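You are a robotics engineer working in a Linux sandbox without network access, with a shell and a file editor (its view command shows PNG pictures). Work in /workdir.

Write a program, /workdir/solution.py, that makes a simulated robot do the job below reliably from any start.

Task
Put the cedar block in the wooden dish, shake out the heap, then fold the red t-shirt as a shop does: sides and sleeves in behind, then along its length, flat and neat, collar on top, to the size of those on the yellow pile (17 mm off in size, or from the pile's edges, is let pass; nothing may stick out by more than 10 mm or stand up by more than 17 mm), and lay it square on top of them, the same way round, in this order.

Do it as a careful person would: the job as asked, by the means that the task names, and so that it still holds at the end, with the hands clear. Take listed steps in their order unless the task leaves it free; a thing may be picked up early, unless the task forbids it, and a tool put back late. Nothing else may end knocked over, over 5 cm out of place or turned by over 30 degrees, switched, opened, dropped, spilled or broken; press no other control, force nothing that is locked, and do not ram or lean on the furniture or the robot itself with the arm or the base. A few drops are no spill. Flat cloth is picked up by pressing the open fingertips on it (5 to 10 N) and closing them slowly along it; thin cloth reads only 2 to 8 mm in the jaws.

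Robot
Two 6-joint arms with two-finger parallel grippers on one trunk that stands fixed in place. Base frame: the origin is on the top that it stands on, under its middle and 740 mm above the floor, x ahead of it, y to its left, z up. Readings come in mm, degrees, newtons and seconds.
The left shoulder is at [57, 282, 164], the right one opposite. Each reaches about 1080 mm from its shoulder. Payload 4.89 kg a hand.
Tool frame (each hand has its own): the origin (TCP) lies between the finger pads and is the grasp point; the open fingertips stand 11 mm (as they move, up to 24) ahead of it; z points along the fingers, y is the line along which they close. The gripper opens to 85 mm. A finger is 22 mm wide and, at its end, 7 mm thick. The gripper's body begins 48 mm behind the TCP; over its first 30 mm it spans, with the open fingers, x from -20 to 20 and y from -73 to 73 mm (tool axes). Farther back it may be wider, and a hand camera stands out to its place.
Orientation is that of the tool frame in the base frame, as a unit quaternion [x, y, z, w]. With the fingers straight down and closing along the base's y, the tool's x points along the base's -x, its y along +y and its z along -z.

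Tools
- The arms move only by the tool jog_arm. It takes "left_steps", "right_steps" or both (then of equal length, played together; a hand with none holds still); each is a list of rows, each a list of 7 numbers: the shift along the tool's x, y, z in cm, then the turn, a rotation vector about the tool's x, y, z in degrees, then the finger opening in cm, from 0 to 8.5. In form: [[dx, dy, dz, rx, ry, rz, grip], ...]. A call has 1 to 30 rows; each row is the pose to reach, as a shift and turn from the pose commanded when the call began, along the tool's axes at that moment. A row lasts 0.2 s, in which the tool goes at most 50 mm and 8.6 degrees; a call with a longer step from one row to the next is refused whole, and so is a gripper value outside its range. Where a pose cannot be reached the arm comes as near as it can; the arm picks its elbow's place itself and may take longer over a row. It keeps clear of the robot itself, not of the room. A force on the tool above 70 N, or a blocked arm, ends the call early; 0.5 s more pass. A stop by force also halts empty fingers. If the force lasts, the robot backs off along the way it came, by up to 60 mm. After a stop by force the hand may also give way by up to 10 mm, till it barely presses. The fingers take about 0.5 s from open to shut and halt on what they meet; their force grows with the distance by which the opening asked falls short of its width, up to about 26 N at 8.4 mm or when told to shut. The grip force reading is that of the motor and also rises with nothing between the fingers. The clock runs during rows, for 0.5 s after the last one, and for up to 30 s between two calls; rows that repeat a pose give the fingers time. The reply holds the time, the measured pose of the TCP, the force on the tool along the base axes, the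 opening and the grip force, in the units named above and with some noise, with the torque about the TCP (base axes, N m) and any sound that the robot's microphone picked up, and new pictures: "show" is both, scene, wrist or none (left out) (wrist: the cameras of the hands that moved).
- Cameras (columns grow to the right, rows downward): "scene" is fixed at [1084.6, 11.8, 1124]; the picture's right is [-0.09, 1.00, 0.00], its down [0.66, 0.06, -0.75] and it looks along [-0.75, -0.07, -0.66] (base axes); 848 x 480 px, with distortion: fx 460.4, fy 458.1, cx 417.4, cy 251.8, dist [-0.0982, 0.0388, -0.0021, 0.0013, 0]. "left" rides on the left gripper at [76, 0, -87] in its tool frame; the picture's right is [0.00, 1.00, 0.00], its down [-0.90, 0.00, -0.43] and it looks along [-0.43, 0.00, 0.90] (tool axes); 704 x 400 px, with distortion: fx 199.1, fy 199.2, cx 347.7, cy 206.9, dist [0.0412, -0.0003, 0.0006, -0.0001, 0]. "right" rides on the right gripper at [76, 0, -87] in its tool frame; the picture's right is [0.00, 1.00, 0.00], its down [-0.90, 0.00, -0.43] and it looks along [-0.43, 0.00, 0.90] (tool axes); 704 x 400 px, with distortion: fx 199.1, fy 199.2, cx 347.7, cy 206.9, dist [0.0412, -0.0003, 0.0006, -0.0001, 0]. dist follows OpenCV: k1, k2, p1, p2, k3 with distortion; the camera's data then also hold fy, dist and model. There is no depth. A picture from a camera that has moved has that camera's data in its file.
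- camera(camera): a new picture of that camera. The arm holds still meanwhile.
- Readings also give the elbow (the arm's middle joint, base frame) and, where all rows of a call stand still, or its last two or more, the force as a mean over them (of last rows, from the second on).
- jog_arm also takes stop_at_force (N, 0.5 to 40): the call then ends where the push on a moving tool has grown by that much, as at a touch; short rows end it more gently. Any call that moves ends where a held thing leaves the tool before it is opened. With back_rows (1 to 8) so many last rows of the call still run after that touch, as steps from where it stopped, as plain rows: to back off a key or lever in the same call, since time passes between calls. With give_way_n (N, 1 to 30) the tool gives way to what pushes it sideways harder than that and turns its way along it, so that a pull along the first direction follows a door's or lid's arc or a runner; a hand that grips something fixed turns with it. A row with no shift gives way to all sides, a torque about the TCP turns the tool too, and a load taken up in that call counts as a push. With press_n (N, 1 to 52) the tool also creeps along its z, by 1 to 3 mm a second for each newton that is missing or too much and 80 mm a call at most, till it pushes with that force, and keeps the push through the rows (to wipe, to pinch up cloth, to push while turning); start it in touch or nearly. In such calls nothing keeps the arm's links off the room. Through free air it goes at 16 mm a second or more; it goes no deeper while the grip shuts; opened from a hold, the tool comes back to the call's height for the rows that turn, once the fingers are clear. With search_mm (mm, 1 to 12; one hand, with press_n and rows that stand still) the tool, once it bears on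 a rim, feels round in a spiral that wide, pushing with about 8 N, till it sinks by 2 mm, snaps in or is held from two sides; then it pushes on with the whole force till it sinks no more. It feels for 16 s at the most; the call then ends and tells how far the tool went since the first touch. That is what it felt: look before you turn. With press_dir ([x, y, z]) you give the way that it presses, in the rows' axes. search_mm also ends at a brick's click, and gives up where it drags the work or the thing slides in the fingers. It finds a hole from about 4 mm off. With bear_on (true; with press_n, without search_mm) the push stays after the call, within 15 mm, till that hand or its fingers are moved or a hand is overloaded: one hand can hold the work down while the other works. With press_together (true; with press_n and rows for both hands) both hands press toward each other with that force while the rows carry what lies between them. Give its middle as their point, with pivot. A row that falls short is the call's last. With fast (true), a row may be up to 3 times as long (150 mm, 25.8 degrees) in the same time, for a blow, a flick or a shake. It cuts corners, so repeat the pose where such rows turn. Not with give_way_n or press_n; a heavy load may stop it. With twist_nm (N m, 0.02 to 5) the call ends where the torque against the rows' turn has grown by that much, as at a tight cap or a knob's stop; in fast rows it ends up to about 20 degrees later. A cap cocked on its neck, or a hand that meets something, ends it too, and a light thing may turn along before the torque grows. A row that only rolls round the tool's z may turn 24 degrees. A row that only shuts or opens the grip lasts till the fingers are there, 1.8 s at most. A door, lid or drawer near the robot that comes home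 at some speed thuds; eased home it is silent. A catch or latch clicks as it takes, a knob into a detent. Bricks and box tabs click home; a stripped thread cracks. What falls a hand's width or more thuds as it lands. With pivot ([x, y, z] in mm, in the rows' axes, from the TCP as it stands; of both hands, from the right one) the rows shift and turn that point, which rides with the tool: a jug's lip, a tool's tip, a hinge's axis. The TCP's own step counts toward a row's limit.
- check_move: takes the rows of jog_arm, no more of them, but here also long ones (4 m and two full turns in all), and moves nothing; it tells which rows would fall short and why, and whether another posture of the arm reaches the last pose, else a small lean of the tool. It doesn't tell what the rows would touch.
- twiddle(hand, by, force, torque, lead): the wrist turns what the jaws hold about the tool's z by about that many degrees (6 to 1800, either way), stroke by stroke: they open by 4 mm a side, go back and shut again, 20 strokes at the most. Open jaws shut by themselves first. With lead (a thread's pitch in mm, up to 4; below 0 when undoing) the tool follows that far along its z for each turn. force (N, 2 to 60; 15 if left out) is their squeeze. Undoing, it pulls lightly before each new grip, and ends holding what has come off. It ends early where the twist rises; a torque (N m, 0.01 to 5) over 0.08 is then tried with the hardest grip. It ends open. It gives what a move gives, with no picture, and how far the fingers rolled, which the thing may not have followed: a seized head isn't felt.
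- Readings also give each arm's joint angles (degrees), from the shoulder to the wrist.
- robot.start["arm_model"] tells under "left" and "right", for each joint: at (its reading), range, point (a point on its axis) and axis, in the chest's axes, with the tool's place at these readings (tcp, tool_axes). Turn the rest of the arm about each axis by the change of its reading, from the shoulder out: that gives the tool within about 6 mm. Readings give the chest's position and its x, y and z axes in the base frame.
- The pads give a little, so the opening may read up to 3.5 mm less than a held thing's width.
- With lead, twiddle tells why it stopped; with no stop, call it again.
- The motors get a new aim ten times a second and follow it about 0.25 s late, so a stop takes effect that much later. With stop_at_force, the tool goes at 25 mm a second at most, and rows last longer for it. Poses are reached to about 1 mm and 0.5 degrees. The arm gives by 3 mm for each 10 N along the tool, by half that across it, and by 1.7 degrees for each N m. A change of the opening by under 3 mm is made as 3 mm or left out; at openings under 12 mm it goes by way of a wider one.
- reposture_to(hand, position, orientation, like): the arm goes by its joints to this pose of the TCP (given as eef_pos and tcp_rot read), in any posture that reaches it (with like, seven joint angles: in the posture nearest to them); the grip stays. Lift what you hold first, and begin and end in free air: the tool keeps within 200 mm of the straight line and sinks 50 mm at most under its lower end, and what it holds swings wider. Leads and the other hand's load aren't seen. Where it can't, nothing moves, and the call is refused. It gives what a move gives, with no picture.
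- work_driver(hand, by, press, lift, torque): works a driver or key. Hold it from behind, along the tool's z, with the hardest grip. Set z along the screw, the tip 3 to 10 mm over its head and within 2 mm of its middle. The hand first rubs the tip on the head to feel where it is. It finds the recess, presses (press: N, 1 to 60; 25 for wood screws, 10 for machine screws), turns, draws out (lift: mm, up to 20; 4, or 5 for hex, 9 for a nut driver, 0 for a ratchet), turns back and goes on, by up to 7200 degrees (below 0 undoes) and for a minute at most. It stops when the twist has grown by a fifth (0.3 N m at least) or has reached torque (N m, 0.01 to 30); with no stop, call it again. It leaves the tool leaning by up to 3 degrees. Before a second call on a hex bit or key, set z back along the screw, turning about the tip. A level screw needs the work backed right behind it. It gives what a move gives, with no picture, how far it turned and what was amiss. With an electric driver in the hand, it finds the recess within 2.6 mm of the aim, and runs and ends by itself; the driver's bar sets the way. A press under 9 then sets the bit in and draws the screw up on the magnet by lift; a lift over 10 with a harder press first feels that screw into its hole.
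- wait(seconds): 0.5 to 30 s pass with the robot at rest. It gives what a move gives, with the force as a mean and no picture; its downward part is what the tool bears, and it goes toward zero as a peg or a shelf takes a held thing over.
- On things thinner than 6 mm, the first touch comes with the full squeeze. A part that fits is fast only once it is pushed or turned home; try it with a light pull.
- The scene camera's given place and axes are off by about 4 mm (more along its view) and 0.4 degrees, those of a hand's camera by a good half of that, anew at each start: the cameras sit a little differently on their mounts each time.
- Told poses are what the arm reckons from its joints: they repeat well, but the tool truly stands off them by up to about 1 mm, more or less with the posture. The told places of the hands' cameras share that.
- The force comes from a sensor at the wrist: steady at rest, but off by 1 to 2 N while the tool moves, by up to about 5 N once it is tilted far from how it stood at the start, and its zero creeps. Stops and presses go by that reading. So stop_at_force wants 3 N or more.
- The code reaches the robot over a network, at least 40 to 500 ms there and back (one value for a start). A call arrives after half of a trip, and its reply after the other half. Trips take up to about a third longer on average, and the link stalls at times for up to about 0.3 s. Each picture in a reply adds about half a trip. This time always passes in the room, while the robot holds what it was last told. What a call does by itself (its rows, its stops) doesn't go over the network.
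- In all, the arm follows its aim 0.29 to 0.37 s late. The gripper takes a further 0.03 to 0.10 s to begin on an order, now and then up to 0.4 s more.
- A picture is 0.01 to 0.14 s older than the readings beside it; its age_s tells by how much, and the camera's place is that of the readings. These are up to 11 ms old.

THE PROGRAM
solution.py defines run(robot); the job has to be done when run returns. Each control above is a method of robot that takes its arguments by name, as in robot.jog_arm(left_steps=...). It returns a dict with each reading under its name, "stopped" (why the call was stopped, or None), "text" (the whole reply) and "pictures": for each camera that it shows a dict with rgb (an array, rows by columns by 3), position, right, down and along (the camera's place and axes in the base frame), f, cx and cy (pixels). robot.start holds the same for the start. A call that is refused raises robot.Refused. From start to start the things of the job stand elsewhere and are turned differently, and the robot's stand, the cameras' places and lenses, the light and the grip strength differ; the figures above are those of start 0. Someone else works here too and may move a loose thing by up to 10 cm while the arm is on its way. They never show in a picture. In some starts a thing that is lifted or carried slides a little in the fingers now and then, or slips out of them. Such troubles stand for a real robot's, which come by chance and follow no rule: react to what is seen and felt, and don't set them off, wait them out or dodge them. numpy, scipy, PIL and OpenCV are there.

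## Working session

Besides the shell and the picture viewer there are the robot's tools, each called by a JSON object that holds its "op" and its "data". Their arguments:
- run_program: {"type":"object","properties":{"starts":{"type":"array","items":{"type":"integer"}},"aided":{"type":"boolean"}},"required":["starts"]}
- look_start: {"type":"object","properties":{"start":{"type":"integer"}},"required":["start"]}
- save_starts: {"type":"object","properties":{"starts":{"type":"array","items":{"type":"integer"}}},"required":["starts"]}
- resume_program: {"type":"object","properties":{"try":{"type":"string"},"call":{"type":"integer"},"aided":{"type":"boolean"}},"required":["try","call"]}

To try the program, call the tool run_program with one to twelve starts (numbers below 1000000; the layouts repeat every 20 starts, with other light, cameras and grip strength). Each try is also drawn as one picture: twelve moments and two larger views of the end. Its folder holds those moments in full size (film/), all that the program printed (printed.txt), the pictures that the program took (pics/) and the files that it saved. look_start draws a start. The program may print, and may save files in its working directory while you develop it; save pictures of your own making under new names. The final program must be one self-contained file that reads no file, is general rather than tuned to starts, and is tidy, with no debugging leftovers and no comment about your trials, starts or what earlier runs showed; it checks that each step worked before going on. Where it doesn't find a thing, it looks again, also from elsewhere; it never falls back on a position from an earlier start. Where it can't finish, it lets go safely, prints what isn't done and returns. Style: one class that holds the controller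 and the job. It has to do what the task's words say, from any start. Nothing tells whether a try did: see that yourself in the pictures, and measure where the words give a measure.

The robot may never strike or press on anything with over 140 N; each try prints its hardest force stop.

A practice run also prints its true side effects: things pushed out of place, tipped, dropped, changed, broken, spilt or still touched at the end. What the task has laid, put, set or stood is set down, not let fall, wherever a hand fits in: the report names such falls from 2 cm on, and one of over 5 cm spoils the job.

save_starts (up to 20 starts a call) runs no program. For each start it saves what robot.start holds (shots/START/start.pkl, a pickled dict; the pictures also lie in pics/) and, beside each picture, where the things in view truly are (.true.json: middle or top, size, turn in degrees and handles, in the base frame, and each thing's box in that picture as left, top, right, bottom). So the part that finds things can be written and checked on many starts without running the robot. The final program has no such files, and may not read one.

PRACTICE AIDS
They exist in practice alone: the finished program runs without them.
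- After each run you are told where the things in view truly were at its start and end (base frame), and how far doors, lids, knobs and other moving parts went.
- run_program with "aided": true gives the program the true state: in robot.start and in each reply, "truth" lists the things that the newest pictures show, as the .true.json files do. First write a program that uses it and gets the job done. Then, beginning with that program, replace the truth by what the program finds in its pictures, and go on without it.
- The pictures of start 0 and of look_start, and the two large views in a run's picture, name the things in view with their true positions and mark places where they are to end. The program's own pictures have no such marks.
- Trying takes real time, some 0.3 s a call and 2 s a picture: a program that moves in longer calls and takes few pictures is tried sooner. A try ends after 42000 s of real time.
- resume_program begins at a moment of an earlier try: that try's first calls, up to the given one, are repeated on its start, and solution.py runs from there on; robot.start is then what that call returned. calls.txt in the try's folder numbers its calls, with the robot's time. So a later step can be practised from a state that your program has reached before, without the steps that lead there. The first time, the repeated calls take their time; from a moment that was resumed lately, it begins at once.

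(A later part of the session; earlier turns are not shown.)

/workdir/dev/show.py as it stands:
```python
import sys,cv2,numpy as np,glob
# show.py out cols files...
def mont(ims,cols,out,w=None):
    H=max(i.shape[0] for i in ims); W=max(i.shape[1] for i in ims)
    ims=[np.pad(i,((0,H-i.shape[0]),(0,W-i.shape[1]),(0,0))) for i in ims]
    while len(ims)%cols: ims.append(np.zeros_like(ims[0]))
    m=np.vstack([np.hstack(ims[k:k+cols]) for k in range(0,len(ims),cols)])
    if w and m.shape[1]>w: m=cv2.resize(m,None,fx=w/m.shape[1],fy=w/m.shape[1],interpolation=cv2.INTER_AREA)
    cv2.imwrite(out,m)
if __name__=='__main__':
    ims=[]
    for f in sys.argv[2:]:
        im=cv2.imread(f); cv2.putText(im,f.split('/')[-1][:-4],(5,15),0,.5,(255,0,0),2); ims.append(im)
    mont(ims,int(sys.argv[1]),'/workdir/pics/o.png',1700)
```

```bash
cd /workdir; cat dev/e1.py; cat dev/cam.py | head -60; for r in 010 011 012; do echo == $r; ls runs/${r}_start5; cat runs/${r}_start5/log.txt | cut -c1-220 | head -70; done
```

```text
import pickle
def run(robot):
    s=Base(robot); rng=np.random.default_rng(int(abs(robot.start['left_eef_pos'][0])*10)); shots={}
    def shot(n,h): c=s.snap(h); shots[n]=dict(c); shots[n]['truth']=s.truth
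    s.snap('scene'); tr=dict(s.truth)
    s.go(right=(A(430,-300,480),down(0,6),85),left=(A(520,260,430),down(0,8),85)); shot('R1','right'); shot('L1','left')
    s.go(right=(A(540,-160,480),down(0,6)),left=(A(480,260,430),down(0,38))); shot('R2','right'); shot('L2','left')
    s.go(right=(A(380,-120,480),down(0,6)),left=(A(560,330,330),down(0,15))); shot('R3','right'); shot('L3','left')
    pickle.dump(shots,open('shots.pkl','wb'))
    s.go(right=(A(450,-200,250),down(0)),left=(A(480,200,250),down(0)))
    out=[]
    for k in range(40):
        c=A(rng.uniform(200,520),rng.uniform(-280,120),0); a=90+rng.uniform(-125,125); z=rng.choice([60,60,250,450]); d=dirv(a)
        mode=rng.integers(3); tilt=rng.choice([0,0,0,30])
        yl,yr=[(a+180,a),(a-90,a-90),(a+90,a+90)][mode]; yl,yr=wrap(yl),wrap(yr)
        Q=Rot.from_rotvec(d*np.radians(tilt)); paths={}
        ws=np.linspace(420,60,25)
        for h,sg,y in (('left',1,yl),('right',-1,yr)):
            p0,R0=s.cmd[h]; P=[c+d*sg*w/2+A(0,0,z) for w in ws]; R=Q*down(y)
            paths[h]=[(p,R) for p in P]
        if min(clearance(h,*paths[h][i])[0] for h in HANDS for i in(0,12,24))<0: continue
        arg={h+'_steps':[[*map(float,s.cmd[h][1].inv().apply(q-s.cmd[h][0])/10),*map(float,(s.cmd[h][1].inv()*R).as_rotvec(degrees=True)),3.] for q,R in paths[h]] for h in HANDS}
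        try: r=robot.check_move(**arg); t=r['text']; keys=list(r)
        except robot.Refused as e: t='REF '+str(e); keys=[]
        note(k,c.round(),round(a),z,mode,tilt,keys if k<3 else '',t[:500]); out.append(({h:[(p,R.as_quat()) for p,R in paths[h]] for h in HANDS},t))
    pickle.dump(out,open('cm.pkl','wb'))
    print(round(time.time()-s.t0))
import numpy as np, cv2, json, pickle
def project(c,P):
    P=np.asarray(P,float); d=P-np.asarray(c['position'])
    z=d@np.asarray(c['along']); x=d@np.asarray(c['right'])/z; y=d@np.asarray(c['down'])/z
    k1,k2,p1,p2,k3=c['dist']; r2=x*x+y*y; g=1+k1*r2+k2*r2**2+k3*r2**3
    u=c['cx']+c['f']*(x*g+2*p1*x*y+p2*(r2+2*x*x)); v=c['cy']+c['fy']*(y*g+p1*(r2+2*y*y)+2*p2*x*y)
    bad=(z<=1)|(r2>6)
    return np.stack([np.where(bad,-1e3,u),np.where(bad,-1e3,v)],-1)
def ortho(c,img,x0,x1,y0,y1,s=1.0,z=0):
    """rows = x (down), cols = y (right)"""
    X,Y=np.meshgrid(np.arange(x0,x1,s),np.arange(y0,y1,s),indexing='ij')
    uv=project(c,np.stack([X,Y,np.full_like(X,z,dtype=float)],-1)).astype(np.float32)
    return cv2.remap(img,uv[...,0],uv[...,1],cv2.INTER_CUBIC)
def grid(im,x0,y0,s,step=100):
    h,w=im.shape[:2]
    for x in range(-1000,1500,step):
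        r=int((x-x0)/s)
        if 0<=r<h: cv2.line(im,(0,r),(w,r),(255,255,255) if x else (255,0,0),1); cv2.putText(im,str(x),(0,r-2),0,.35,(255,0,0))
    for y in range(-1000,1500,step):
        r=int((y-y0)/s)
        if 0<=r<w: cv2.line(im,(r,0),(r,h),(255,255,255) if y else (255,0,0),1); cv2.putText(im,str(y),(r,10),0,.35,(255,0,0))
    return im
def load(p):
    c=json.load(open(p[:-4]+'.json')); return c,cv2.imread(p)
def ray(c,uv):
    K=np.array([[c['f'],0,c['cx']],[0,c['fy'],c['cy']],[0,0,1]])
    xy=cv2.undistortPoints(np.asarray(uv,float).reshape(-1,1,2),K,np.asarray(c['dist'],float)).reshape(-1,2)
    return xy[:,:1]*np.asarray(c['right'])+xy[:,1:]*np.asarray(c['down'])+np.asarray(c['along'])
def hit(c,uv,z=0):
    d=ray(c,uv); p=np.asarray(c['position']); return p+d*((z-p[2])/d[:,2:])
== 010
calls.txt
film
film.png
log.txt
pics
printed.txt
solution.py
[t=151.0] grab  | l [597, -222, 26] F[0.7, -0.1, 2.9] o=2.6 g=8.7 | r [542, -401, 26] F[-1.4, 0.0, 6.4] o=3.6 g=43.8
[t=154.8] up  | l [629, -138, 464] F[0.4, 0.1, -0.5] o=2.6 g=7.1 | r [550, -313, 464] F[-0.2, 0.2, -0.4] o=3.6 g=43.8
   truth {'centre': [580.0, -233.0, 279.0], 'top_z': 463.0, 'own_corners': [[499.0, -353.0, 67.0], [565.0, -113.0, 52.0], [693.0, -148.0, 330.0], [503.0, -306.0, 344.0]], 'lies_open': 0.13, 'neck': [603.0, -231.0, 439.0]
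[t=158.6] laid  | l [265, 33, 30] F[1.0, -0.4, -0.1] o=2.6 g=7.8 | r [184, -142, 32] F[1.2, 0.2, 3.9] o=3.6 g=44.0
   truth {'centre': [354.0, -141.0, 6.0], 'top_z': 29.0, 'own_corners': [[456.0, -372.0, 2.0], [575.0, -121.0, 4.0], [406.0, 102.0, 9.0], [215.0, -188.0, 1.0]], 'lies_open': 0.87, 'neck': [184.0, -35.0, 7.0]}
[t=175.7] grab  | l [135, -114, 23] F[0.5, -0.2, 0.4] o=0.0 g=33.2 | r [456, -317, 26] F[0.6, -0.2, 5.8] o=2.6 g=44.2
[t=178.1] up  | l [219, 23, 193] F[0.3, 0.5, 0.6] o=0.0 g=33.2 | r [544, -184, 194] F[-0.3, -0.3, -0.6] o=2.6 g=44.0
   truth {'centre': [414.0, -120.0, 35.0], 'top_z': 183.0, 'own_corners': [[572.0, -208.0, 136.0], [576.0, -123.0, 3.0], [397.0, 103.0, 9.0], [340.0, -193.0, 1.0]], 'lies_open': 0.55, 'neck': [229.0, -83.0, 5.0]}
[t=180.9] down  | l [131, -115, 29] F[1.3, 0.0, 1.3] o=0.0 g=33.7 | r [456, -322, 32] F[0.4, 0.6, 1.1] o=2.6 g=44.1
   truth {'centre': [400.0, -144.0, 8.0], 'top_z': 30.0, 'own_corners': [[497.0, -335.0, 11.0], [580.0, -129.0, 3.0], [397.0, 101.0, 10.0], [340.0, -193.0, 1.0]], 'lies_open': 0.64, 'neck': [229.0, -83.0, 5.0]}
   truth {'centre': [400.0, -143.0, 8.0], 'top_z': 31.0, 'own_corners': [[498.0, -334.0, 13.0], [580.0, -128.0, 4.0], [397.0, 101.0, 10.0], [340.0, -193.0, 1.0]], 'lies_open': 0.65, 'neck': [229.0, -83.0, 5.0]}
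[t=200.5] grab  | l [235, 42, 24] F[0.7, 0.0, 0.7] o=0.0 g=32.2 | r [555, -162, 26] F[1.1, -0.4, 5.1] o=3.3 g=43.9
[t=202.9] up  | l [145, -91, 193] F[0.8, 0.2, -0.2] o=0.0 g=32.3 | r [471, -299, 194] F[0.0, 0.6, -0.6] o=3.3 g=44.1
   truth {'centre': [398.0, -199.0, 39.0], 'top_z': 183.0, 'own_corners': [[501.0, -340.0, 14.0], [500.0, -282.0, 147.0], [477.0, -72.0, 9.0], [341.0, -193.0, 1.0]], 'lies_open': 0.38, 'neck': [242.0, -80.0, 5.0]}
[t=205.7] down  | l [234, 46, 30] F[0.3, -0.2, 1.0] o=0.0 g=32.5 | r [559, -160, 32] F[-0.5, -0.9, 1.0] o=3.3 g=43.6
   truth {'centre': [413.0, -180.0, 13.0], 'top_z': 54.0, 'own_corners': [[514.0, -333.0, 10.0], [578.0, -173.0, 1.0], [477.0, -72.0, 9.0], [341.0, -193.0, 1.0]], 'lies_open': 0.46, 'neck': [242.0, -80.0, 5.0]}
   truth {'centre': [412.0, -180.0, 13.0], 'top_z': 53.0, 'own_corners': [[514.0, -333.0, 12.0], [578.0, -171.0, 2.0], [477.0, -72.0, 9.0], [341.0, -193.0, 1.0]], 'lies_open': 0.47, 'neck': [242.0, -80.0, 5.0]}
== 011
a.png
b.png
c.png
calls.txt
film
film.png
log.txt
pics
printed.txt
solution.py
   truth {'centre': [354.0, -141.0, 6.0], 'top_z': 29.0, 'own_corners': [[456.0, -372.0, 2.0], [575.0, -121.0, 4.0], [406.0, 102.0, 9.0], [215.0, -188.0, 1.0]], 'lies_open': 0.87, 'neck': [184.0, -35.0, 7.0]}
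[t=182.7] grab  | l [169, -140, 26] F[-0.3, -0.8, 6.0] o=2.6 g=43.9 | r [479, -334, 27] F[-0.9, 0.1, 3.2] o=3.6 g=33.6
[t=185.9] up  | l [252, 2, 189] F[1.2, -0.6, -0.7] o=2.3 g=43.7 | r [567, -195, 190] F[-0.5, -0.4, -0.5] o=3.6 g=33.0
   truth {'centre': [396.0, -69.0, 73.0], 'top_z': 179.0, 'own_corners': [[574.0, -201.0, 130.0], [577.0, -126.0, 4.0], [395.0, 100.0, 10.0], [282.0, -33.0, 39.0]], 'lies_open': 0.32, 'neck': [230.0, 32.0, 99.0]}
[t=188.8] down  | l [164, -142, 32] F[2.3, 1.0, 2.4] o=2.6 g=43.9 | r [478, -340, 32] F[0.2, 0.3, 0.9] o=3.6 g=33.2
   truth {'centre': [355.0, -135.0, 6.0], 'top_z': 32.0, 'own_corners': [[503.0, -317.0, 4.0], [579.0, -129.0, 4.0], [390.0, 97.0, 10.0], [260.0, -74.0, 1.0]], 'lies_open': 0.73, 'neck': [177.0, -51.0, 14.0]}
   truth {'centre': [355.0, -134.0, 6.0], 'top_z': 29.0, 'own_corners': [[502.0, -316.0, 4.0], [578.0, -129.0, 4.0], [390.0, 97.0, 10.0], [260.0, -74.0, 1.0]], 'lies_open': 0.74, 'neck': [172.0, -46.0, 5.0]}
[t=216.4] grab  | l [267, 24, 26] F[0.8, -0.5, 5.1] o=2.3 g=7.6 | r [565, -178, 26] F[0.3, 1.5, 4.6] o=3.3 g=44.0
[t=218.8] up  | l [172, -111, 189] F[1.0, -0.5, -0.1] o=2.3 g=7.0 | r [475, -316, 190] F[-0.6, 0.5, -0.3] o=3.3 g=43.9
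   truth {'centre': [308.0, -201.0, 70.0], 'top_z': 177.0, 'own_corners': [[505.0, -312.0, 8.0], [484.0, -305.0, 131.0], [236.0, -100.0, 48.0], [260.0, -73.0, 1.0]], 'lies_open': 0.23, 'neck': [143.0, -93.0, 61.0]}
[t=221.6] down  | l [266, 29, 32] F[0.9, -0.2, 1.9] o=2.3 g=7.4 | r [569, -176, 31] F[-0.7, -0.5, 0.8] o=3.3 g=43.9
   truth {'centre': [350.0, -137.0, 7.0], 'top_z': 31.0, 'own_corners': [[507.0, -307.0, 10.0], [568.0, -174.0, 1.0], [262.0, -49.0, 1.0], [260.0, -74.0, 1.0]], 'lies_open': 0.61, 'neck': [179.0, -36.0, 6.0]}
   truth {'centre': [350.0, -138.0, 7.0], 'top_z': 31.0, 'own_corners': [[507.0, -307.0, 10.0], [564.0, -177.0, 2.0], [262.0, -49.0, 1.0], [260.0, -74.0, 1.0]], 'lies_open': 0.62, 'neck': [177.0, -36.0, 2.0]}
== 012
a.png
c.png
calls.txt
film
film.png
log.txt
pics
printed.txt
solution.py
   truth {'centre': [350.0, -138.0, 7.0], 'top_z': 31.0, 'own_corners': [[507.0, -307.0, 10.0], [564.0, -177.0, 2.0], [262.0, -49.0, 1.0], [260.0, -74.0, 1.0]], 'lies_open': 0.62, 'neck': [177.0, -36.0, 2.0]}
[t=239.5] block  | l [520, 560, 301] F[0.9, 0.1, 0.7] o=85.1 g=0.1 | r [493, 233, 68] F[0.0, 0.0, 0.4] o=34.6 g=43.7
[t=246.3] set  | l [520, 560, 301] F[1.0, -0.7, 0.5] o=85.1 g=0.1 | r [551, -510, 36] F[0.3, 2.3, 11.5] o=34.6 g=43.8
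[413.44653593 -73.29659031   0.        ] [ 319.67073543 -233.92690887    0.        ] -120.27633498509888
[t=255.4] above  | l [414, -74, 82] F[-0.3, 0.3, 0.4] o=35.6 g=0.1 | r [320, -234, 82] F[-0.1, -0.1, 0.2] o=37.6 g=0.1
[t=258.2] grab  | l [414, -74, 27] F[-0.3, 0.0, 9.1] o=3.6 g=38.6 | r [321, -234, 28] F[-0.2, 1.9, 9.0] o=7.3 g=3.8
[t=261.2] up  | l [415, -72, 314] F[1.0, 0.8, 0.8] o=3.3 g=37.0 | r [319, -236, 314] F[0.0, 0.2, -0.3] o=4.3 g=43.9
   truth {'centre': [364.0, -154.0, 196.0], 'top_z': 305.0, 'own_corners': [[330.0, -241.0, 97.0], [468.0, -81.0, 107.0], [407.0, -92.0, 130.0], [337.0, -191.0, 130.0]], 'lies_open': 0.15, 'neck': [340.0, -140.0, 82.0]}
[t=265.4] over  | l [327, 318, 308] F[-0.3, -0.8, 1.1] o=3.3 g=36.6 | r [337, 130, 307] F[-0.2, -0.2, 0.3] o=4.0 g=43.4
   truth {'centre': [305.0, 226.0, 197.0], 'top_z': 302.0, 'own_corners': [[319.0, 148.0, 94.0], [346.0, 335.0, 101.0], [303.0, 309.0, 130.0], [305.0, 188.0, 134.0]], 'lies_open': 0.14, 'neck': [284.0, 225.0, 84.0]}
[t=268.9] half  | l [447, 325, 187] F[-1.0, -2.0, 1.6] o=3.3 g=37.0 | r [457, 136, 187] F[-0.7, 0.5, 0.3] o=4.0 g=43.4
   truth {'centre': [397.0, 231.0, 86.0], 'top_z': 182.0, 'own_corners': [[358.0, 148.0, 3.0], [391.0, 350.0, 1.0], [368.0, 322.0, 24.0], [363.0, 187.0, 45.0]], 'lies_open': 0.2, 'neck': [337.0, 228.0, 2.0]}
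[t=271.6] down  | l [604, 334, 71] F[-0.6, -0.7, 0.7] o=3.3 g=36.9 | r [614, 144, 71] F[-0.6, 0.2, 0.6] o=4.0 g=43.7
   truth {'centre': [501.0, 237.0, 45.0], 'top_z': 67.0, 'own_corners': [[410.0, 143.0, 49.0], [404.0, 345.0, 3.0], [427.0, 330.0, 39.0], [442.0, 189.0, 47.0]], 'lies_open': 0.36, 'neck': [387.0, 224.0, 45.0]}
[t=273.1] open  | l [604, 334, 71] F[-0.1, -0.7, 0.7] o=20.5 g=0.1 | r [614, 144, 70] F[-0.2, 0.1, 0.6] o=20.1 g=0.1
   truth {'centre': [500.0, 237.0, 45.0], 'top_z': 67.0, 'own_corners': [[410.0, 143.0, 49.0], [404.0, 345.0, 3.0], [426.0, 331.0, 39.0], [442.0, 190.0, 47.0]], 'lies_open': 0.37, 'neck': [387.0, 224.0, 45.0]}
   truth {'centre': [500.0, 237.0, 45.0], 'top_z': 67.0, 'own_corners': [[410.0, 143.0, 49.0], [404.0, 345.0, 3.0], [426.0, 331.0, 39.0], [442.0, 190.0, 47.0]], 'lies_open': 0.37, 'neck': [387.0, 224.0, 45.0]}
```

View /workdir/start0/pics/000_scene.png

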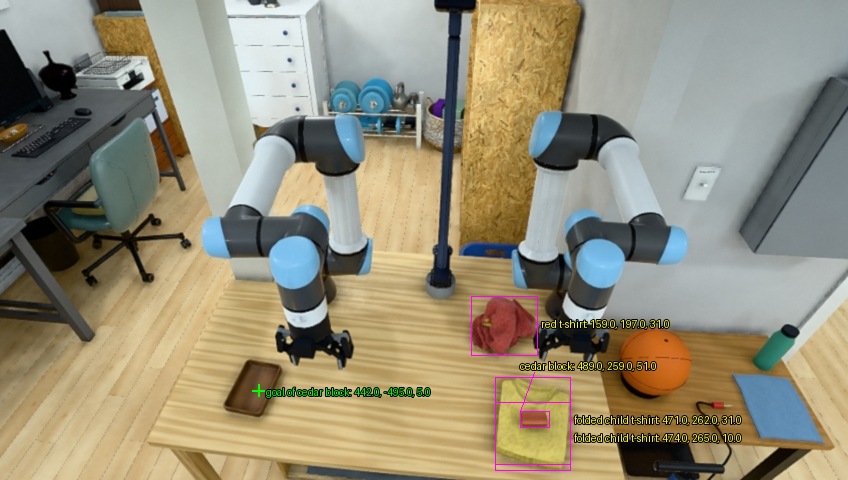

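```bash
cd /workdir; for r in 005_start0 006_start5 007_start5 008_start5 009_start5 010_start5 011_start5 012_start5; do echo "=== $r"; awk '/^def run/{f=1} /^def (fold|tent|lay|under)/{f=1} f' runs/$r/solution.py | cut -c1-240; done
```

```text
=== 005_start0
def run(robot):
    s=Base(robot)
    s.snap('scene'); c=A(*s.truth['red t-shirt']['centre'])
    s.go(left=[(A(580,500,380),down(10)),(A(380,830,300),down(40))])
    R=down(100,-15)
    s.go(right=[(A(400,0,300),down(60,0)),(A(c[0],c[1]-20,200),R)]); s.log('b'); s.snap('right')
    s.go(right=[(A(c[0],c[1],70),)]); s.log('c')
    s.go(right=(None,None,0),hold=3); s.log('closed')
    print(time.time()-s.t0)
    s.go(right=[(A(c[0]+30,c[1]-50,300),),(A(380,-60,520),down(90))],hold=3); s.log('up')
    s.go(left=[(A(580,500,380),down(0)),(A(480,260,250),down(-105,-50))]); s.log('up')
    print(time.time()-s.t0)
    s.snap('right'); s.snap('scene'); s.snap('left')
    print(time.time()-s.t0)
=== 006_start5
def run(robot):
    s=Base(robot)
    var={488:0,524:1,492:2}[int(robot.start['left_eef_pos'][0])]
    K=s.shirt(); c=K[5]; p=K[3][:2]+(c-K[3])[:2]/np.linalg.norm((c-K[3])[:2])*12
    s.go(left=[(A(580,500,380),down(10)),(A(380,830,300),down(40))])
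    R=down(60); w=[50,50,70][var]
    s.go(right=[(A(400,0,300),down(60,0)),(A(*p,160),R,w)]); s.snap('right')
    s.go(right=(A(*p,ext(w)+25),)); s.log('above')
    s.go(right=(A(*p,ext(w)-5),),step=5,stop_at_force=4); s.log('touch')
    if var==0:
        z=s.pos('right')[2]-ext(w)-1
        s.play({'right':[(A(*p,z+ext(g)),R,g) for g in (50,40,30,20,10,0)]})
    else:
        q=s.cmd['right'][0]
        s.play({'right':[(q,R,g) for g in [w]+list(np.linspace(w,0,8))]},press_n=7)
    s.log('closed'); s.snap('right'); print(time.time()-s.t0)
    s.go(right=[(A(*p,150),),(A(300,40,400),),(A(400,-50,600),down(45))],hold=3); s.log('up')
    K=s.shirt()
    if K[3][2]<400: return
    Rl=down(-60,-45); t=K[2]; z=Rl.apply([0,0,1])
    s.go(left=[(A(580,500,380),down(0)),(A(450,200,300),down(-60,-20)),(t-z*130,Rl)]); s.log('look'); K=s.shirt('left'); t=K[2]
    s.go(left=(t+z*5,)); s.go(left=(None,None,0)); s.log('closed'); s.snap('left'); print(time.time()-s.t0)
    s.go(left=[(A(400,130,300),down(-30,-20)),(A(520,130,480),down(0,0))],right=[(A(420,-150,560),down(30)),(A(520,-290,480),down(0))],hold=2); s.log('spread'); s.shirt()
    for k in range(4):
        s.go(right=(s.cmd['right'][0]+[0,-20,0],),left=()); s.log('stretch')
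        if s.last['right_ft_force'][1]-s.last['left_ft_force'][1]>5: break
    s.shirt(); print(time.time()-s.t0)
    yl,yr=s.cmd['left'][0][1],s.cmd['right'][0][1]
    s.go(left=[(A(600,yl,440),),(A(330,yl,60),)],right=[(A(600,yr,440),),(A(330,yr,60),)]); s.log('laid'); s.shirt()
    print(time.time()-s.t0)
=== 007_start5
def run(robot):
    s=Base(robot)
    s.go(left=[(None,None,50),(None,None,50),(A(380,140,150),)])
    K=s.shirt()
    p=K[0][:2]+[-12,0]
    pinch(s,{'left':(p,-90)})
    s.go(left=[(A(*p,100),),(A(480,40,420),down(0))],right=[(A(340,-300,120),),(A(480,-200,420),down(0))],hold=2); s.shirt()
    stretch(s); s.shirt()
    yl,yr=s.cmd['left'][0][1],s.cmd['right'][0][1]
    s.go(left=[(A(560,yl,400),),(A(280,yl,50),)],right=[(A(560,yr,400),),(A(280,yr,50),)]); s.log('laid'); s.shirt()
    s.go(left=[(None,None,50),(None,None,50),(A(400,150,250),down(0))],right=[(None,None,50),(None,None,50),(A(440,-80,330),down(0,25))]); s.shirt('right')
    print(time.time()-s.t0)
=== 008_start5
def run(robot):
    s=Base(robot)
    s.go(left=(A(560,100,200),down(0)),right=(A(320,0,200),down(0)))
    pinch(s,{'left':((520,72),0),'right':((318,25),0)},w=44)
    s.go(left=[(A(520,60,150),),(A(520,40,440),down(70))],right=[(A(318,10,150),),(A(480,-200,440),down(70))],hold=2); s.shirt()
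    stretch(s,2); s.shirt()
    yl,yr=s.cmd['left'][0][1],s.cmd['right'][0][1]; d=(yl-yr)/2; yl,yr=-130+d,-130-d
    s.go(left=[(A(620,yl,420),down(90)),(A(220,yl,30),)],right=[(A(620,yr,420),down(90)),(A(220,yr,30),)]); s.log('laid'); s.shirt()
    s.go(left=(A(200,yl,26),None,30),right=(A(200,yr,26),None,30),hold=1)
    s.go(left=(A(170,yl,40),),right=(A(170,yr,40),),step=15)
    s.go(left=[(A(250,yl+50,200),),(A(520,300,300),down(0),85)],right=[(A(330,yr,200),),(A(450,-130,380),down(0,6),85)]); s.shirt('right')
    print(time.time()-s.t0)
=== 009_start5
def run(robot):
    s=Base(robot)
    R=down(0)
    s.go(right=[(A(490,-310,120),R,36),(tip((490,-312,20),R,36),)]); s.snap('right')
    s.go(right=(tip((490,-312,4),R,36),),step=10); s.log('down'); s.snap('right')
    close(s,['right'],36); s.log('closed')
    s.go(right=(A(490,-340,90),),step=30); s.shirt('right')
    s.go(right=[(A(500,-410,40),),(A(500,-415,30),)],step=20); s.log('out'); s.shirt('right')
    s.go(right=[(None,None,30),(A(500,-425,100),)])
    R=down(0,20)
    s.go(right=[(A(300,-240,120),R,30),(tip((182,-236,22),R,30),)]); s.snap('right')
    s.go(right=(tip((182,-236,8),R,30),),step=10); s.log('down'); s.snap('right')
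    close(s,['right'],30); s.log('closed')
    s.go(right=(A(200,-260,80),),step=30); s.shirt('right')
    s.go(right=(tip((165,-315,8),down(0,30),0),down(0,30)),step=20); s.log('out'); s.shirt('right')
    s.go(right=[(None,None,30),(A(230,-320,90),)])
    s.go(right=[(A(330,-250,200),),(A(420,-170,380),down(0,6),85)]); s.shirt('right')
    print(time.time()-s.t0)
=== 010_start5
def run(robot):
    s=Base(robot)
    s.go(left=(A(595,-150,200),down(-107),36),right=(A(539,-400,200),down(73),36))
    grab(s,{'left':((598,-221),-107),'right':((542,-401),73)},w=36)
    v=dirv(65); u=dirv(155); c0=A(590,-225,0); c1=A(225,-55,0)
    s.go(left=[(T((480,-180),150),),(T(c0+v*96,440),down(-115))],right=[(T((425,-360),150),),(T(c0-v*96,440),down(65))],hold=2); s.log('up'); s.shirt()
    s.go(left=[(T(c0+v*96,405),),(T(c1+v*96-u*30,20),),(T(c1+v*96,7),)],right=[(T(c0-v*96,405),),(T(c1-v*96-u*30,20),),(T(c1-v*96,7),)]); s.log('laid')
    s.go(left=[(None,None,20),(T(c1+v*96+u*8,50),)],right=[(None,None,20),(T(c1-v*96+u*8,50),)],step=30)
    K=top(s,(400,-130)); print(time.time()-s.t0)
    o,u,v=frame(K); side(s,o,u,v,1)
    K=top(s,(400,-130)); print(time.time()-s.t0)
    side(s,o,u,v,-1)
    K=top(s,(400,-130)); print(time.time()-s.t0)
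=== 011_start5
def run(robot):
    s=Base(robot); C=(360,-140)
    im,m=look(s,C,'a'); F,D=fit_shirt(m); u=dirv(np.degrees(F.a)); draw(im,m,F,name='a.png')
    side(s,inset(D,F((400,92)),u,14),inset(D,F((0,92)),-u,14),1)
    im,m=look(s,C,'b'); D=depth(m); print(time.time()-s.t0)
    side(s,inset(D,F((400,-92)),u,14),inset(D,F((0,-92)),-u,14),-1)
    im,m=look(s,C,'c'); D=depth(m); print(time.time()-s.t0)
=== 012_start5
def run(robot):
    s=Base(robot); C=(360,-140)
    im,m=look(s,C,'a'); D=depth(m)
    b=A(493,233,0); d=A(550,-510,0)
    s.go(right=[(T(b,150),down(107),55),(A(*b[:2],68),)]); s.go(right=(None,None,0)); s.log('block')
    s.go(right=[(T(b,150),),(T(d,150),down(118)),(A(*d[:2],50),)]); s.go(right=(A(*d[:2],32),),step=8); s.log('set'); s.go(right=(None,None,50)); s.go(right=(T(d,200),))
    F,_=fit_shirt(m); u=A(177-535,-36+245,0); u/=np.linalg.norm(u); v=A(-u[1],u[0],0)
    n=inset(D,A(177,-36,0),u,0); mid=n-u*218
    a=inset(D,mid-v*92,-v,13); b=inset(D,mid+v*92,v,13); y=ang(v); note(a,b,y)
    draw(im,m,pts=[a,b,n],name='a.png')
    s.go(left=(T(a,200),down(y),36),right=(T(b,200),down(y+180),36))
    grab(s,{'left':(a,y),'right':(b,y+180)},w=36)
    hw=np.linalg.norm(a-b)/2+2; mid=(a+b)/2
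    s.go(left=[(T(mid-v*hw,60),),(T(mid-v*hw,290),)],right=[(T(mid+v*hw,60),),(T(mid+v*hw,290),)],step=30); s.log('up'); s.shirt()
    P=A(475,232,0); U=dirv(183); V=A(-U[1],U[0],0); Y=ang(V)
    def both(k,z,t=45):
        Q=Rot.from_rotvec(-V*np.radians(t)); o={}
        for h,sg,y in (('left',-1,Y),('right',1,Y+180)):
            R=Q*down(y); o[h]=(tip(P+U*k+V*sg*hw+A(0,0,z),R,0),R)
        return o
    s.go(**both(160,290),step=30,hold=2); s.log('over'); s.shirt()
    s.go(**both(160,240),step=30); s.go(**both(40,170),step=25); s.log('half'); s.shirt()
    w=[both(-100,66),both(-118,54)]
    s.go(left=[x['left'] for x in w],right=[x['right'] for x in w],step=25); s.log('down'); s.shirt()
    s.go(left=(None,None,20),right=(None,None,20)); s.log('open'); s.go(**both(-160,95),step=25); s.go(**both(-160,150,0))
    im,m=look(s,(475,200),'c',z=330,zz=50); s.shirt(); print(time.time()-s.t0)
```

```bash
cd /workdir; python3 dev/show.py 2 runs/010_start5/pics/095_right.png runs/011_start5/pics/122_right.png runs/011_start5/pics/135_right.png runs/012_start5/pics/163_right.png
```

```text
(no output)
```

View /workdir/pics/o.png

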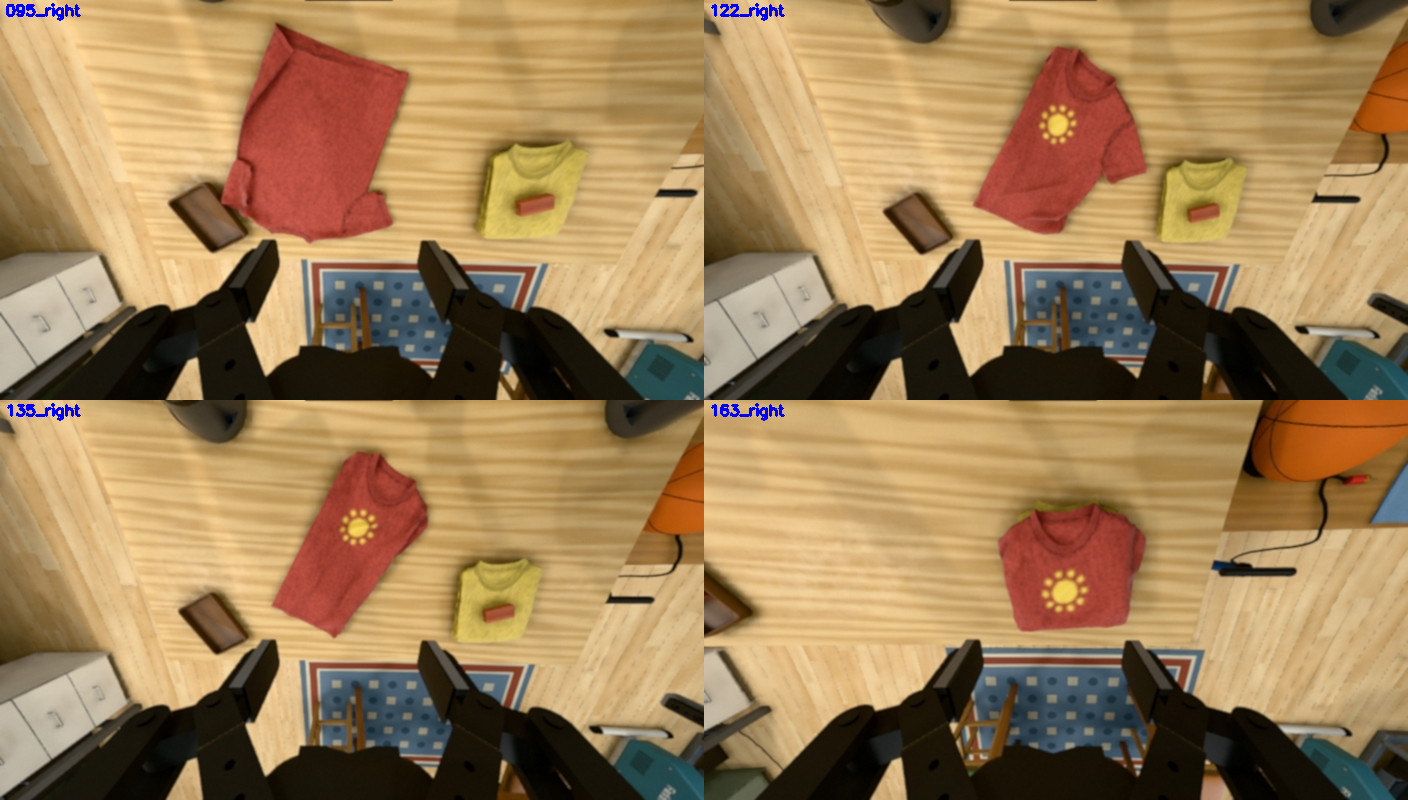

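```bash
cd /workdir; awk '/^def side/{f=1} /^def run/{f=0} f' runs/011_start5/solution.py; awk '/^def look/{f=1} /^def side/{f=0} /^def run/{f=0} f' runs/011_start5/solution.py; cat runs/012_start5/printed.txt | cut -c1-1500; for r in 006_start0 006_start2 006_start5 007_start5 008_start5; do echo == $r; cut -c1-260 runs/$r/printed.txt | grep -v '^ *$' | head -30; done
```

```text
def side(s,a,b,sg):
    u=(a-b)/np.linalg.norm(a-b); v=A(-u[1],u[0],0); y=wrap(ang(u)+180)
    s.go(left=(T(a,150),down(y),30),right=(T(b,150),down(y),30))
    grab(s,{'left':(a,y),'right':(b,y)})
    a=a+u*3; b=b-u*3; d=-v*sg
    s.go(left=[(T(a+d*20,25),),(T(a+d*165,165),)],right=[(T(b+d*20,25),),(T(b+d*165,165),)],step=35,hold=1); s.log('up'); s.shirt()
    s.go(left=[(T(a+d*10,18),),(T(a-d*4,7),)],right=[(T(b+d*10,18),),(T(b-d*4,7),)],step=30); s.log('down'); s.shirt('left')
    s.go(left=[(None,None,18),(T(a-d*10,50),)],right=[(None,None,18),(T(b-d*10,50),)],step=30)
def look(s,at_,name,z=430):
    s.go(left=[(T(s.cmd['left'][0],max(130,s.cmd['left'][0][2]-24)),),(A(520,330,300),down(0),85)],right=[(T(s.cmd['right'][0],max(130,s.cmd['right'][0][2]-24)),),(A(at_[0]+20,at_[1],z),down(0,6),85)])
    c=s.snap('right'); im,ft,seen=plan_view(c); m=red_mask(ft,seen); draw(im,m,name=name+'.png'); return im,m
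288.61308455467224
== 006_start0
   truth {'centre': [159.0, 197.0, 31.0], 'top_z': 106.0, 'own_corners': [[227.0, 200.0, 2.0], [169.0, 195.0, 2.0], [124.0, 295.0, 1.0], [214.0, 123.0, 1.0]], 'lies_open': 0.2, 'neck': [59.0, 205.0, 2.0]}
   truth {'centre': [159.0, 197.0, 31.0], 'top_z': 106.0, 'own_corners': [[227.0, 200.0, 2.0], [169.0, 195.0, 2.0], [124.0, 295.0, 1.0], [214.0, 123.0, 1.0]], 'lies_open': 0.2, 'neck': [59.0, 205.0, 2.0]}
[t=12.3] above stop=None | l [381, 829, 300] F[0.5, -0.8, -0.3] o=85.0 g=0.0 | r [207, 133, 45] F[0.9, -0.2, 1.0] o=49.9 g=0.0
  TEXT stopped in row 6 (right hand): the force on the tool changed by as much as was asked; the commanded pose now lies on the row's line, as far along as the tool got
STOP stopped in row 6 (right hand): the force on the tool changed by as much as was asked; the commanded pose now lies on the row's line, as far along as the tool got
[t=14.6] touch stop=stopped in row 6 (right hand): the force on the tool changed by as much as was asked; the commanded pose now lies on the row's line, as far along as the tool got | l [381, 829, 300] F[0.7, -0.4, -0.3] o=85.0 g=0.0 | r [208, 133, 26] F[1.4, 
[t=17.6] closed stop=None | l [381, 829, 300] F[0.6, -0.3, -0.1] o=85.0 g=0.0 | r [206, 133, 30] F[-0.3, 0.5, 3.5] o=7.4 g=15.5
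   truth {'centre': [165.0, 191.0, 27.0], 'top_z': 96.0, 'own_corners': [[230.0, 202.0, 2.0], [172.0, 196.0, 1.0], [120.0, 290.0, 1.0], [206.0, 128.0, 10.0]], 'lies_open': 0.2, 'neck': [64.0, 191.0, 2.0]}
110.30567026138306
[t=23.4] up stop=None | l [381, 829, 300] F[0.7, -0.6, 0.0] o=85.0 g=0.0 | r [396, -50, 600] F[-0.1, 0.0, -0.8] o=7.0 g=14.1
   truth {'centre': [400.0, -31.0, 413.0], 'top_z': 600.0, 'own_corners': [[451.0, -60.0, 353.0], [376.0, 8.0, 202.0], [408.0, 1.0, 217.0], [394.0, -54.0, 581.0]], 'lies_open': 0.1, 'neck': [425.0, -91.0, 404.0]}
WARN left (np.float64(-60.97967897386019), 'wall', 20) [362.03805922  80.60841664 308.92388155]
  TEXT the left forearm leant on something, up to 88 N
  TEXT stopped in row 21 (left hand): the arm was blocked (forearm on something outside); the commanded pose is now the measured one
STOP stopped in row 21 (left hand): the arm was blocked (forearm on something outside); the commanded pose is now the measured one
[t=29.6] look stop=stopped in row 21 (left hand): the arm was blocked (forearm on something outside); the commanded pose is now the measured one | l [378, 100, 307] F[1.1, -0.9, -0.9] o=85.0 g=0.0 | r [396, -50, 600] F[0.7, 0.7, 0.4] o=7.0 g=14.5
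   truth {'centre': [400.0, -29.0, 413.0], 'top_z': 600.0, 'own_corners': [[452.0, -58.0, 353.0], [374.0, 16.0, 203.0], [410.0, 5.0, 217.0], [394.0, -54.0, 581.0]], 'lies_open': 0.1, 'neck': [423.0, -89.0, 403.0]}
WARN left (np.float64(-55.46706854469227), 'wall', 0) [386.29194174  75.63453446 283.84111652]
  TEXT the left forearm leant on something, up to 68 N
  TEXT stopped in row 2 (left hand): the arm was blocked (forearm on something outside); the commanded pose is now the measured one
STOP stopped in row 2 (left hand): the arm was blocked (forearm on something outside); the commanded pose is now the measured one
WARN left (np.float64(-52.22395779707989), 'wall', 0) [379.3 100.4 308.5]
  TEXT the left forearm leant on something, up to 51 N
[t=33.4] closed stop=None | l [379, 101, 308] F[0.9, -1.4, -1.0] o=0.0 g=21.0 | r [396, -50, 600] F[0.7, 0.4, 0.3] o=7.0 g=14.1
   truth {'centre': [400.0, -29.0, 413.0], 'top_z': 600.0, 'own_corners': [[452.0, -58.0, 353.0], [374.0, 16.0, 203.0], [410.0, 5.0, 217.0], [395.0, -54.0, 581.0]], 'lies_open': 0.1, 'neck': [423.0, -90.0, 403.0]}
327.058794260025
WARN left (np.float64(-65.45552995684238), 'wall', 3) [395.86 124.08 301.7 ]
  TEXT the left forearm leant on something, up to 91 N
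  TEXT stopped in row 2 (left hand): the arm was blocked (forearm on something outside); the commanded pose is now the measured one
STOP stopped in row 2 (left hand): the arm was blocked (forearm on something outside); the commanded pose is now the measured one
== 006_start2
   truth {'centre': [179.0, 98.0, 31.0], 'top_z': 107.0, 'own_corners': [[247.0, 100.0, 2.0], [188.0, 96.0, 2.0], [145.0, 196.0, 1.0], [234.0, 23.0, 1.0]], 'lies_open': 0.2, 'neck': [79.0, 107.0, 2.0]}
   truth {'centre': [179.0, 98.0, 31.0], 'top_z': 107.0, 'own_corners': [[247.0, 100.0, 2.0], [188.0, 96.0, 2.0], [145.0, 196.0, 1.0], [234.0, 23.0, 1.0]], 'lies_open': 0.2, 'neck': [79.0, 107.0, 2.0]}
[t=11.0] above stop=None | l [381, 829, 300] F[0.5, 0.3, 0.3] o=85.1 g=0.0 | r [227, 32, 46] F[0.1, -0.1, 0.3] o=50.4 g=0.0
  TEXT stopped in row 6 (right hand): the force on the tool changed by as much as was asked; the commanded pose now lies on the row's line, as far along as the tool got
STOP stopped in row 6 (right hand): the force on the tool changed by as much as was asked; the commanded pose now lies on the row's line, as far along as the tool got
[t=13.0] touch stop=stopped in row 6 (right hand): the force on the tool changed by as much as was asked; the commanded pose now lies on the row's line, as far along as the tool got | l [381, 829, 300] F[0.5, 0.2, 0.3] o=85.1 g=0.1 | r [228, 32, 26] F[0.2, -0.
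[t=20.7] closed stop=None | l [381, 829, 300] F[0.5, 0.4, 0.4] o=85.1 g=0.1 | r [228, 33, 30] F[-1.0, 0.9, 6.4] o=8.4 g=10.9
   truth {'centre': [184.0, 93.0, 28.0], 'top_z': 99.0, 'own_corners': [[250.0, 102.0, 2.0], [193.0, 97.0, 1.0], [140.0, 192.0, 1.0], [229.0, 30.0, 9.0]], 'lies_open': 0.2, 'neck': [84.0, 93.0, 2.0]}
193.49849271774292
[t=25.7] up stop=None | l [381, 829, 300] F[0.6, 0.3, 0.2] o=85.1 g=0.1 | r [398, -47, 598] F[0.0, 0.0, -0.7] o=8.0 g=8.7
   truth {'centre': [406.0, -26.0, 413.0], 'top_z': 596.0, 'own_corners': [[457.0, -56.0, 353.0], [400.0, 24.0, 206.0], [418.0, -1.0, 216.0], [398.0, -50.0, 577.0]], 'lies_open': 0.11, 'neck': [427.0, -71.0, 398.0]}
WARN left (np.float64(-57.755110303049435), 'wall', 20) [372.03805922  78.60841664 307.92388155]
  TEXT the left forearm leant on something, up to 79 N
  TEXT stopped in row 21 (left hand): the arm was blocked (forearm on something outside); the commanded pose is now the measured one
STOP stopped in row 21 (left hand): the arm was blocked (forearm on something outside); the commanded pose is now the measured one
[t=31.7] look stop=stopped in row 21 (left hand): the arm was blocked (forearm on something outside); the commanded pose is now the measured one | l [384, 94, 309] F[1.3, 0.0, -2.0] o=85.1 g=0.1 | r [398, -47, 598] F[0.0, 0.4, -1.0] o=8.0 g=8.7
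   truth {'centre': [404.0, -26.0, 413.0], 'top_z': 595.0, 'own_corners': [[456.0, -54.0, 353.0], [393.0, 26.0, 206.0], [412.0, 1.0, 216.0], [399.0, -50.0, 577.0]], 'lies_open': 0.11, 'neck': [426.0, -70.0, 398.0]}
WARN left (np.float64(-54.09520793217712), 'wall', 0) [391.06694174  69.98453446 284.86611652]
  TEXT the left forearm leant on something, up to 35 N
  TEXT stopped in row 2 (left hand): the arm was blocked (forearm on something outside); the commanded pose is now the measured one
STOP stopped in row 2 (left hand): the arm was blocked (forearm on something outside); the commanded pose is now the measured one
WARN left (np.float64(-51.372590165322606), 'wall', 0) [384.7  93.1 308.3]
  TEXT the left forearm leant on something, up to 12 N
[t=35.0] closed stop=None | l [385, 93, 308] F[0.9, 0.4, -2.1] o=0.0 g=25.7 | r [398, -47, 598] F[-0.5, 0.1, -1.0] o=8.0 g=8.7
   truth {'centre': [404.0, -26.0, 413.0], 'top_z': 595.0, 'own_corners': [[456.0, -54.0, 353.0], [393.0, 25.0, 206.0], [412.0, 1.0, 216.0], [399.0, -50.0, 577.0]], 'lies_open': 0.11, 'neck': [426.0, -70.0, 398.0]}
380.9178218841553
WARN left (np.float64(-65.1132369850053), 'wall', 3) [396.94 122.62 301.66]
  TEXT the left forearm leant on something, up to 62 N
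  TEXT stopped in row 2 (left hand): the arm was blocked (forearm on something outside); the commanded pose is now the measured one
STOP stopped in row 2 (left hand): the arm was blocked (forearm on something outside); the commanded pose is now the measured one
== 006_start5
   truth {'centre': [165.0, 203.0, 31.0], 'top_z': 106.0, 'own_corners': [[232.0, 208.0, 2.0], [174.0, 201.0, 2.0], [127.0, 299.0, 1.0], [222.0, 130.0, 1.0]], 'lies_open': 0.2, 'neck': [64.0, 208.0, 2.0]}
   truth {'centre': [165.0, 203.0, 31.0], 'top_z': 106.0, 'own_corners': [[232.0, 208.0, 2.0], [174.0, 201.0, 2.0], [127.0, 299.0, 1.0], [222.0, 130.0, 1.0]], 'lies_open': 0.2, 'neck': [64.0, 208.0, 2.0]}
[t=10.3] above stop=None | l [381, 830, 299] F[0.3, 1.0, 0.5] o=85.1 g=0.1 | r [215, 140, 41] F[0.0, 0.1, 0.5] o=70.3 g=0.0
  TEXT stopped in row 5 (right hand): the force on the tool changed by as much as was asked; the commanded pose now lies on the row's line, as far along as the tool got
STOP stopped in row 5 (right hand): the force on the tool changed by as much as was asked; the commanded pose now lies on the row's line, as far along as the tool got
[t=12.0] touch stop=stopped in row 5 (right hand): the force on the tool changed by as much as was asked; the commanded pose now lies on the row's line, as far along as the tool got | l [381, 830, 299] F[0.7, 1.2, 0.8] o=85.1 g=0.0 | r [215, 140, 27] F[0.9, -0
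[t=15.8] closed stop=None | l [381, 830, 299] F[0.4, 1.1, 0.7] o=85.1 g=0.1 | r [214, 140, 30] F[-1.0, 1.2, 7.2] o=5.9 g=28.7
   truth {'centre': [172.0, 192.0, 24.0], 'top_z': 87.0, 'own_corners': [[235.0, 211.0, 2.0], [178.0, 202.0, 1.0], [116.0, 289.0, 1.0], [222.0, 132.0, 1.0]], 'lies_open': 0.2, 'neck': [70.0, 183.0, 2.0]}
118.14580631256104
[t=20.6] up stop=None | l [381, 830, 299] F[0.6, 1.3, 0.6] o=85.1 g=0.2 | r [397, -48, 598] F[-0.1, 0.2, -0.5] o=5.6 g=27.7
   truth {'centre': [403.0, -33.0, 393.0], 'top_z': 594.0, 'own_corners': [[426.0, -93.0, 332.0], [372.0, 19.0, 178.0], [433.0, -5.0, 198.0], [403.0, -66.0, 570.0]], 'lies_open': 0.11, 'neck': [363.0, -82.0, 393.0]}
WARN left (np.float64(-51.514465769490755), 'wall', 20) [387.03805922  74.60841664 289.92388155]
[t=26.7] look stop=None | l [386, 75, 288] F[1.9, 0.7, -0.2] o=85.1 g=0.2 | r [397, -48, 598] F[-0.2, 0.0, -1.1] o=5.6 g=27.4
   truth {'centre': [403.0, -33.0, 393.0], 'top_z': 594.0, 'own_corners': [[427.0, -92.0, 332.0], [375.0, 14.0, 178.0], [429.0, -5.0, 198.0], [403.0, -66.0, 570.0]], 'lies_open': 0.11, 'neck': [364.0, -84.0, 393.0]}
WARN left (np.float64(-32.252900196220764), 'wall', 0) [401.61462847  47.05165703 258.1040764 ]
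[t=31.3] closed stop=None | l [430, -8, 192] F[1.7, -0.4, -0.3] o=3.6 g=43.5 | r [397, -48, 598] F[-0.5, 0.0, -0.8] o=5.6 g=28.3
   truth {'centre': [413.0, -39.0, 392.0], 'top_z': 594.0, 'own_corners': [[430.0, -94.0, 332.0], [441.0, -27.0, 176.0], [434.0, -14.0, 195.0], [403.0, -66.0, 570.0]], 'lies_open': 0.09, 'neck': [366.0, -85.0, 393.0]}
340.8756854534149
WARN left (np.float64(-63.572172214376735), 'wall', 4) [400. 130. 300.]
[t=34.8] spread stop=None | l [519, 127, 478] F[-0.5, -8.7, -1.6] o=4.3 g=43.1 | r [520, -287, 480] F[0.1, 9.7, 0.6] o=5.6 g=26.9
   truth {'centre': [531.0, -79.0, 456.0], 'top_z': 509.0, 'own_corners': [[570.0, -52.0, 341.0], [521.0, 128.0, 451.0], [524.0, 128.0, 475.0], [511.0, -303.0, 450.0]], 'lies_open': 0.21, 'neck': [521.0, -99.0, 391.0]}
[t=36.0] stretch stop=None | l [519, 126, 478] F[-0.5, -14.5, -1.7] o=5.3 g=43.1 | r [519, -305, 480] F[0.2, 15.3, 1.0] o=5.9 g=28.0
   truth {'centre': [530.0, -90.0, 459.0], 'top_z': 507.0, 'own_corners': [[567.0, -66.0, 348.0], [521.0, 127.0, 451.0], [523.0, 127.0, 475.0], [510.0, -321.0, 450.0]], 'lies_open': 0.21, 'neck': [513.0, -110.0, 398.0]}
418.9033088684082
[t=39.7] laid stop=None | l [329, 126, 60] F[0.4, -16.2, 0.2] o=5.3 g=43.0 | r [330, -307, 59] F[0.7, 16.5, 1.8] o=5.9 g=28.1
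   truth {'centre': [343.0, -91.0, 44.0], 'top_z': 89.0, 'own_corners': [[439.0, -62.0, 2.0], [333.0, 128.0, 33.0], [335.0, 127.0, 57.0], [322.0, -323.0, 29.0]], 'lies_open': 0.26, 'neck': [333.0, -112.0, 2.0]}
495.35810446739197
== 007_start5
345.9060914516449
== 008_start5
223.50590801239014
```

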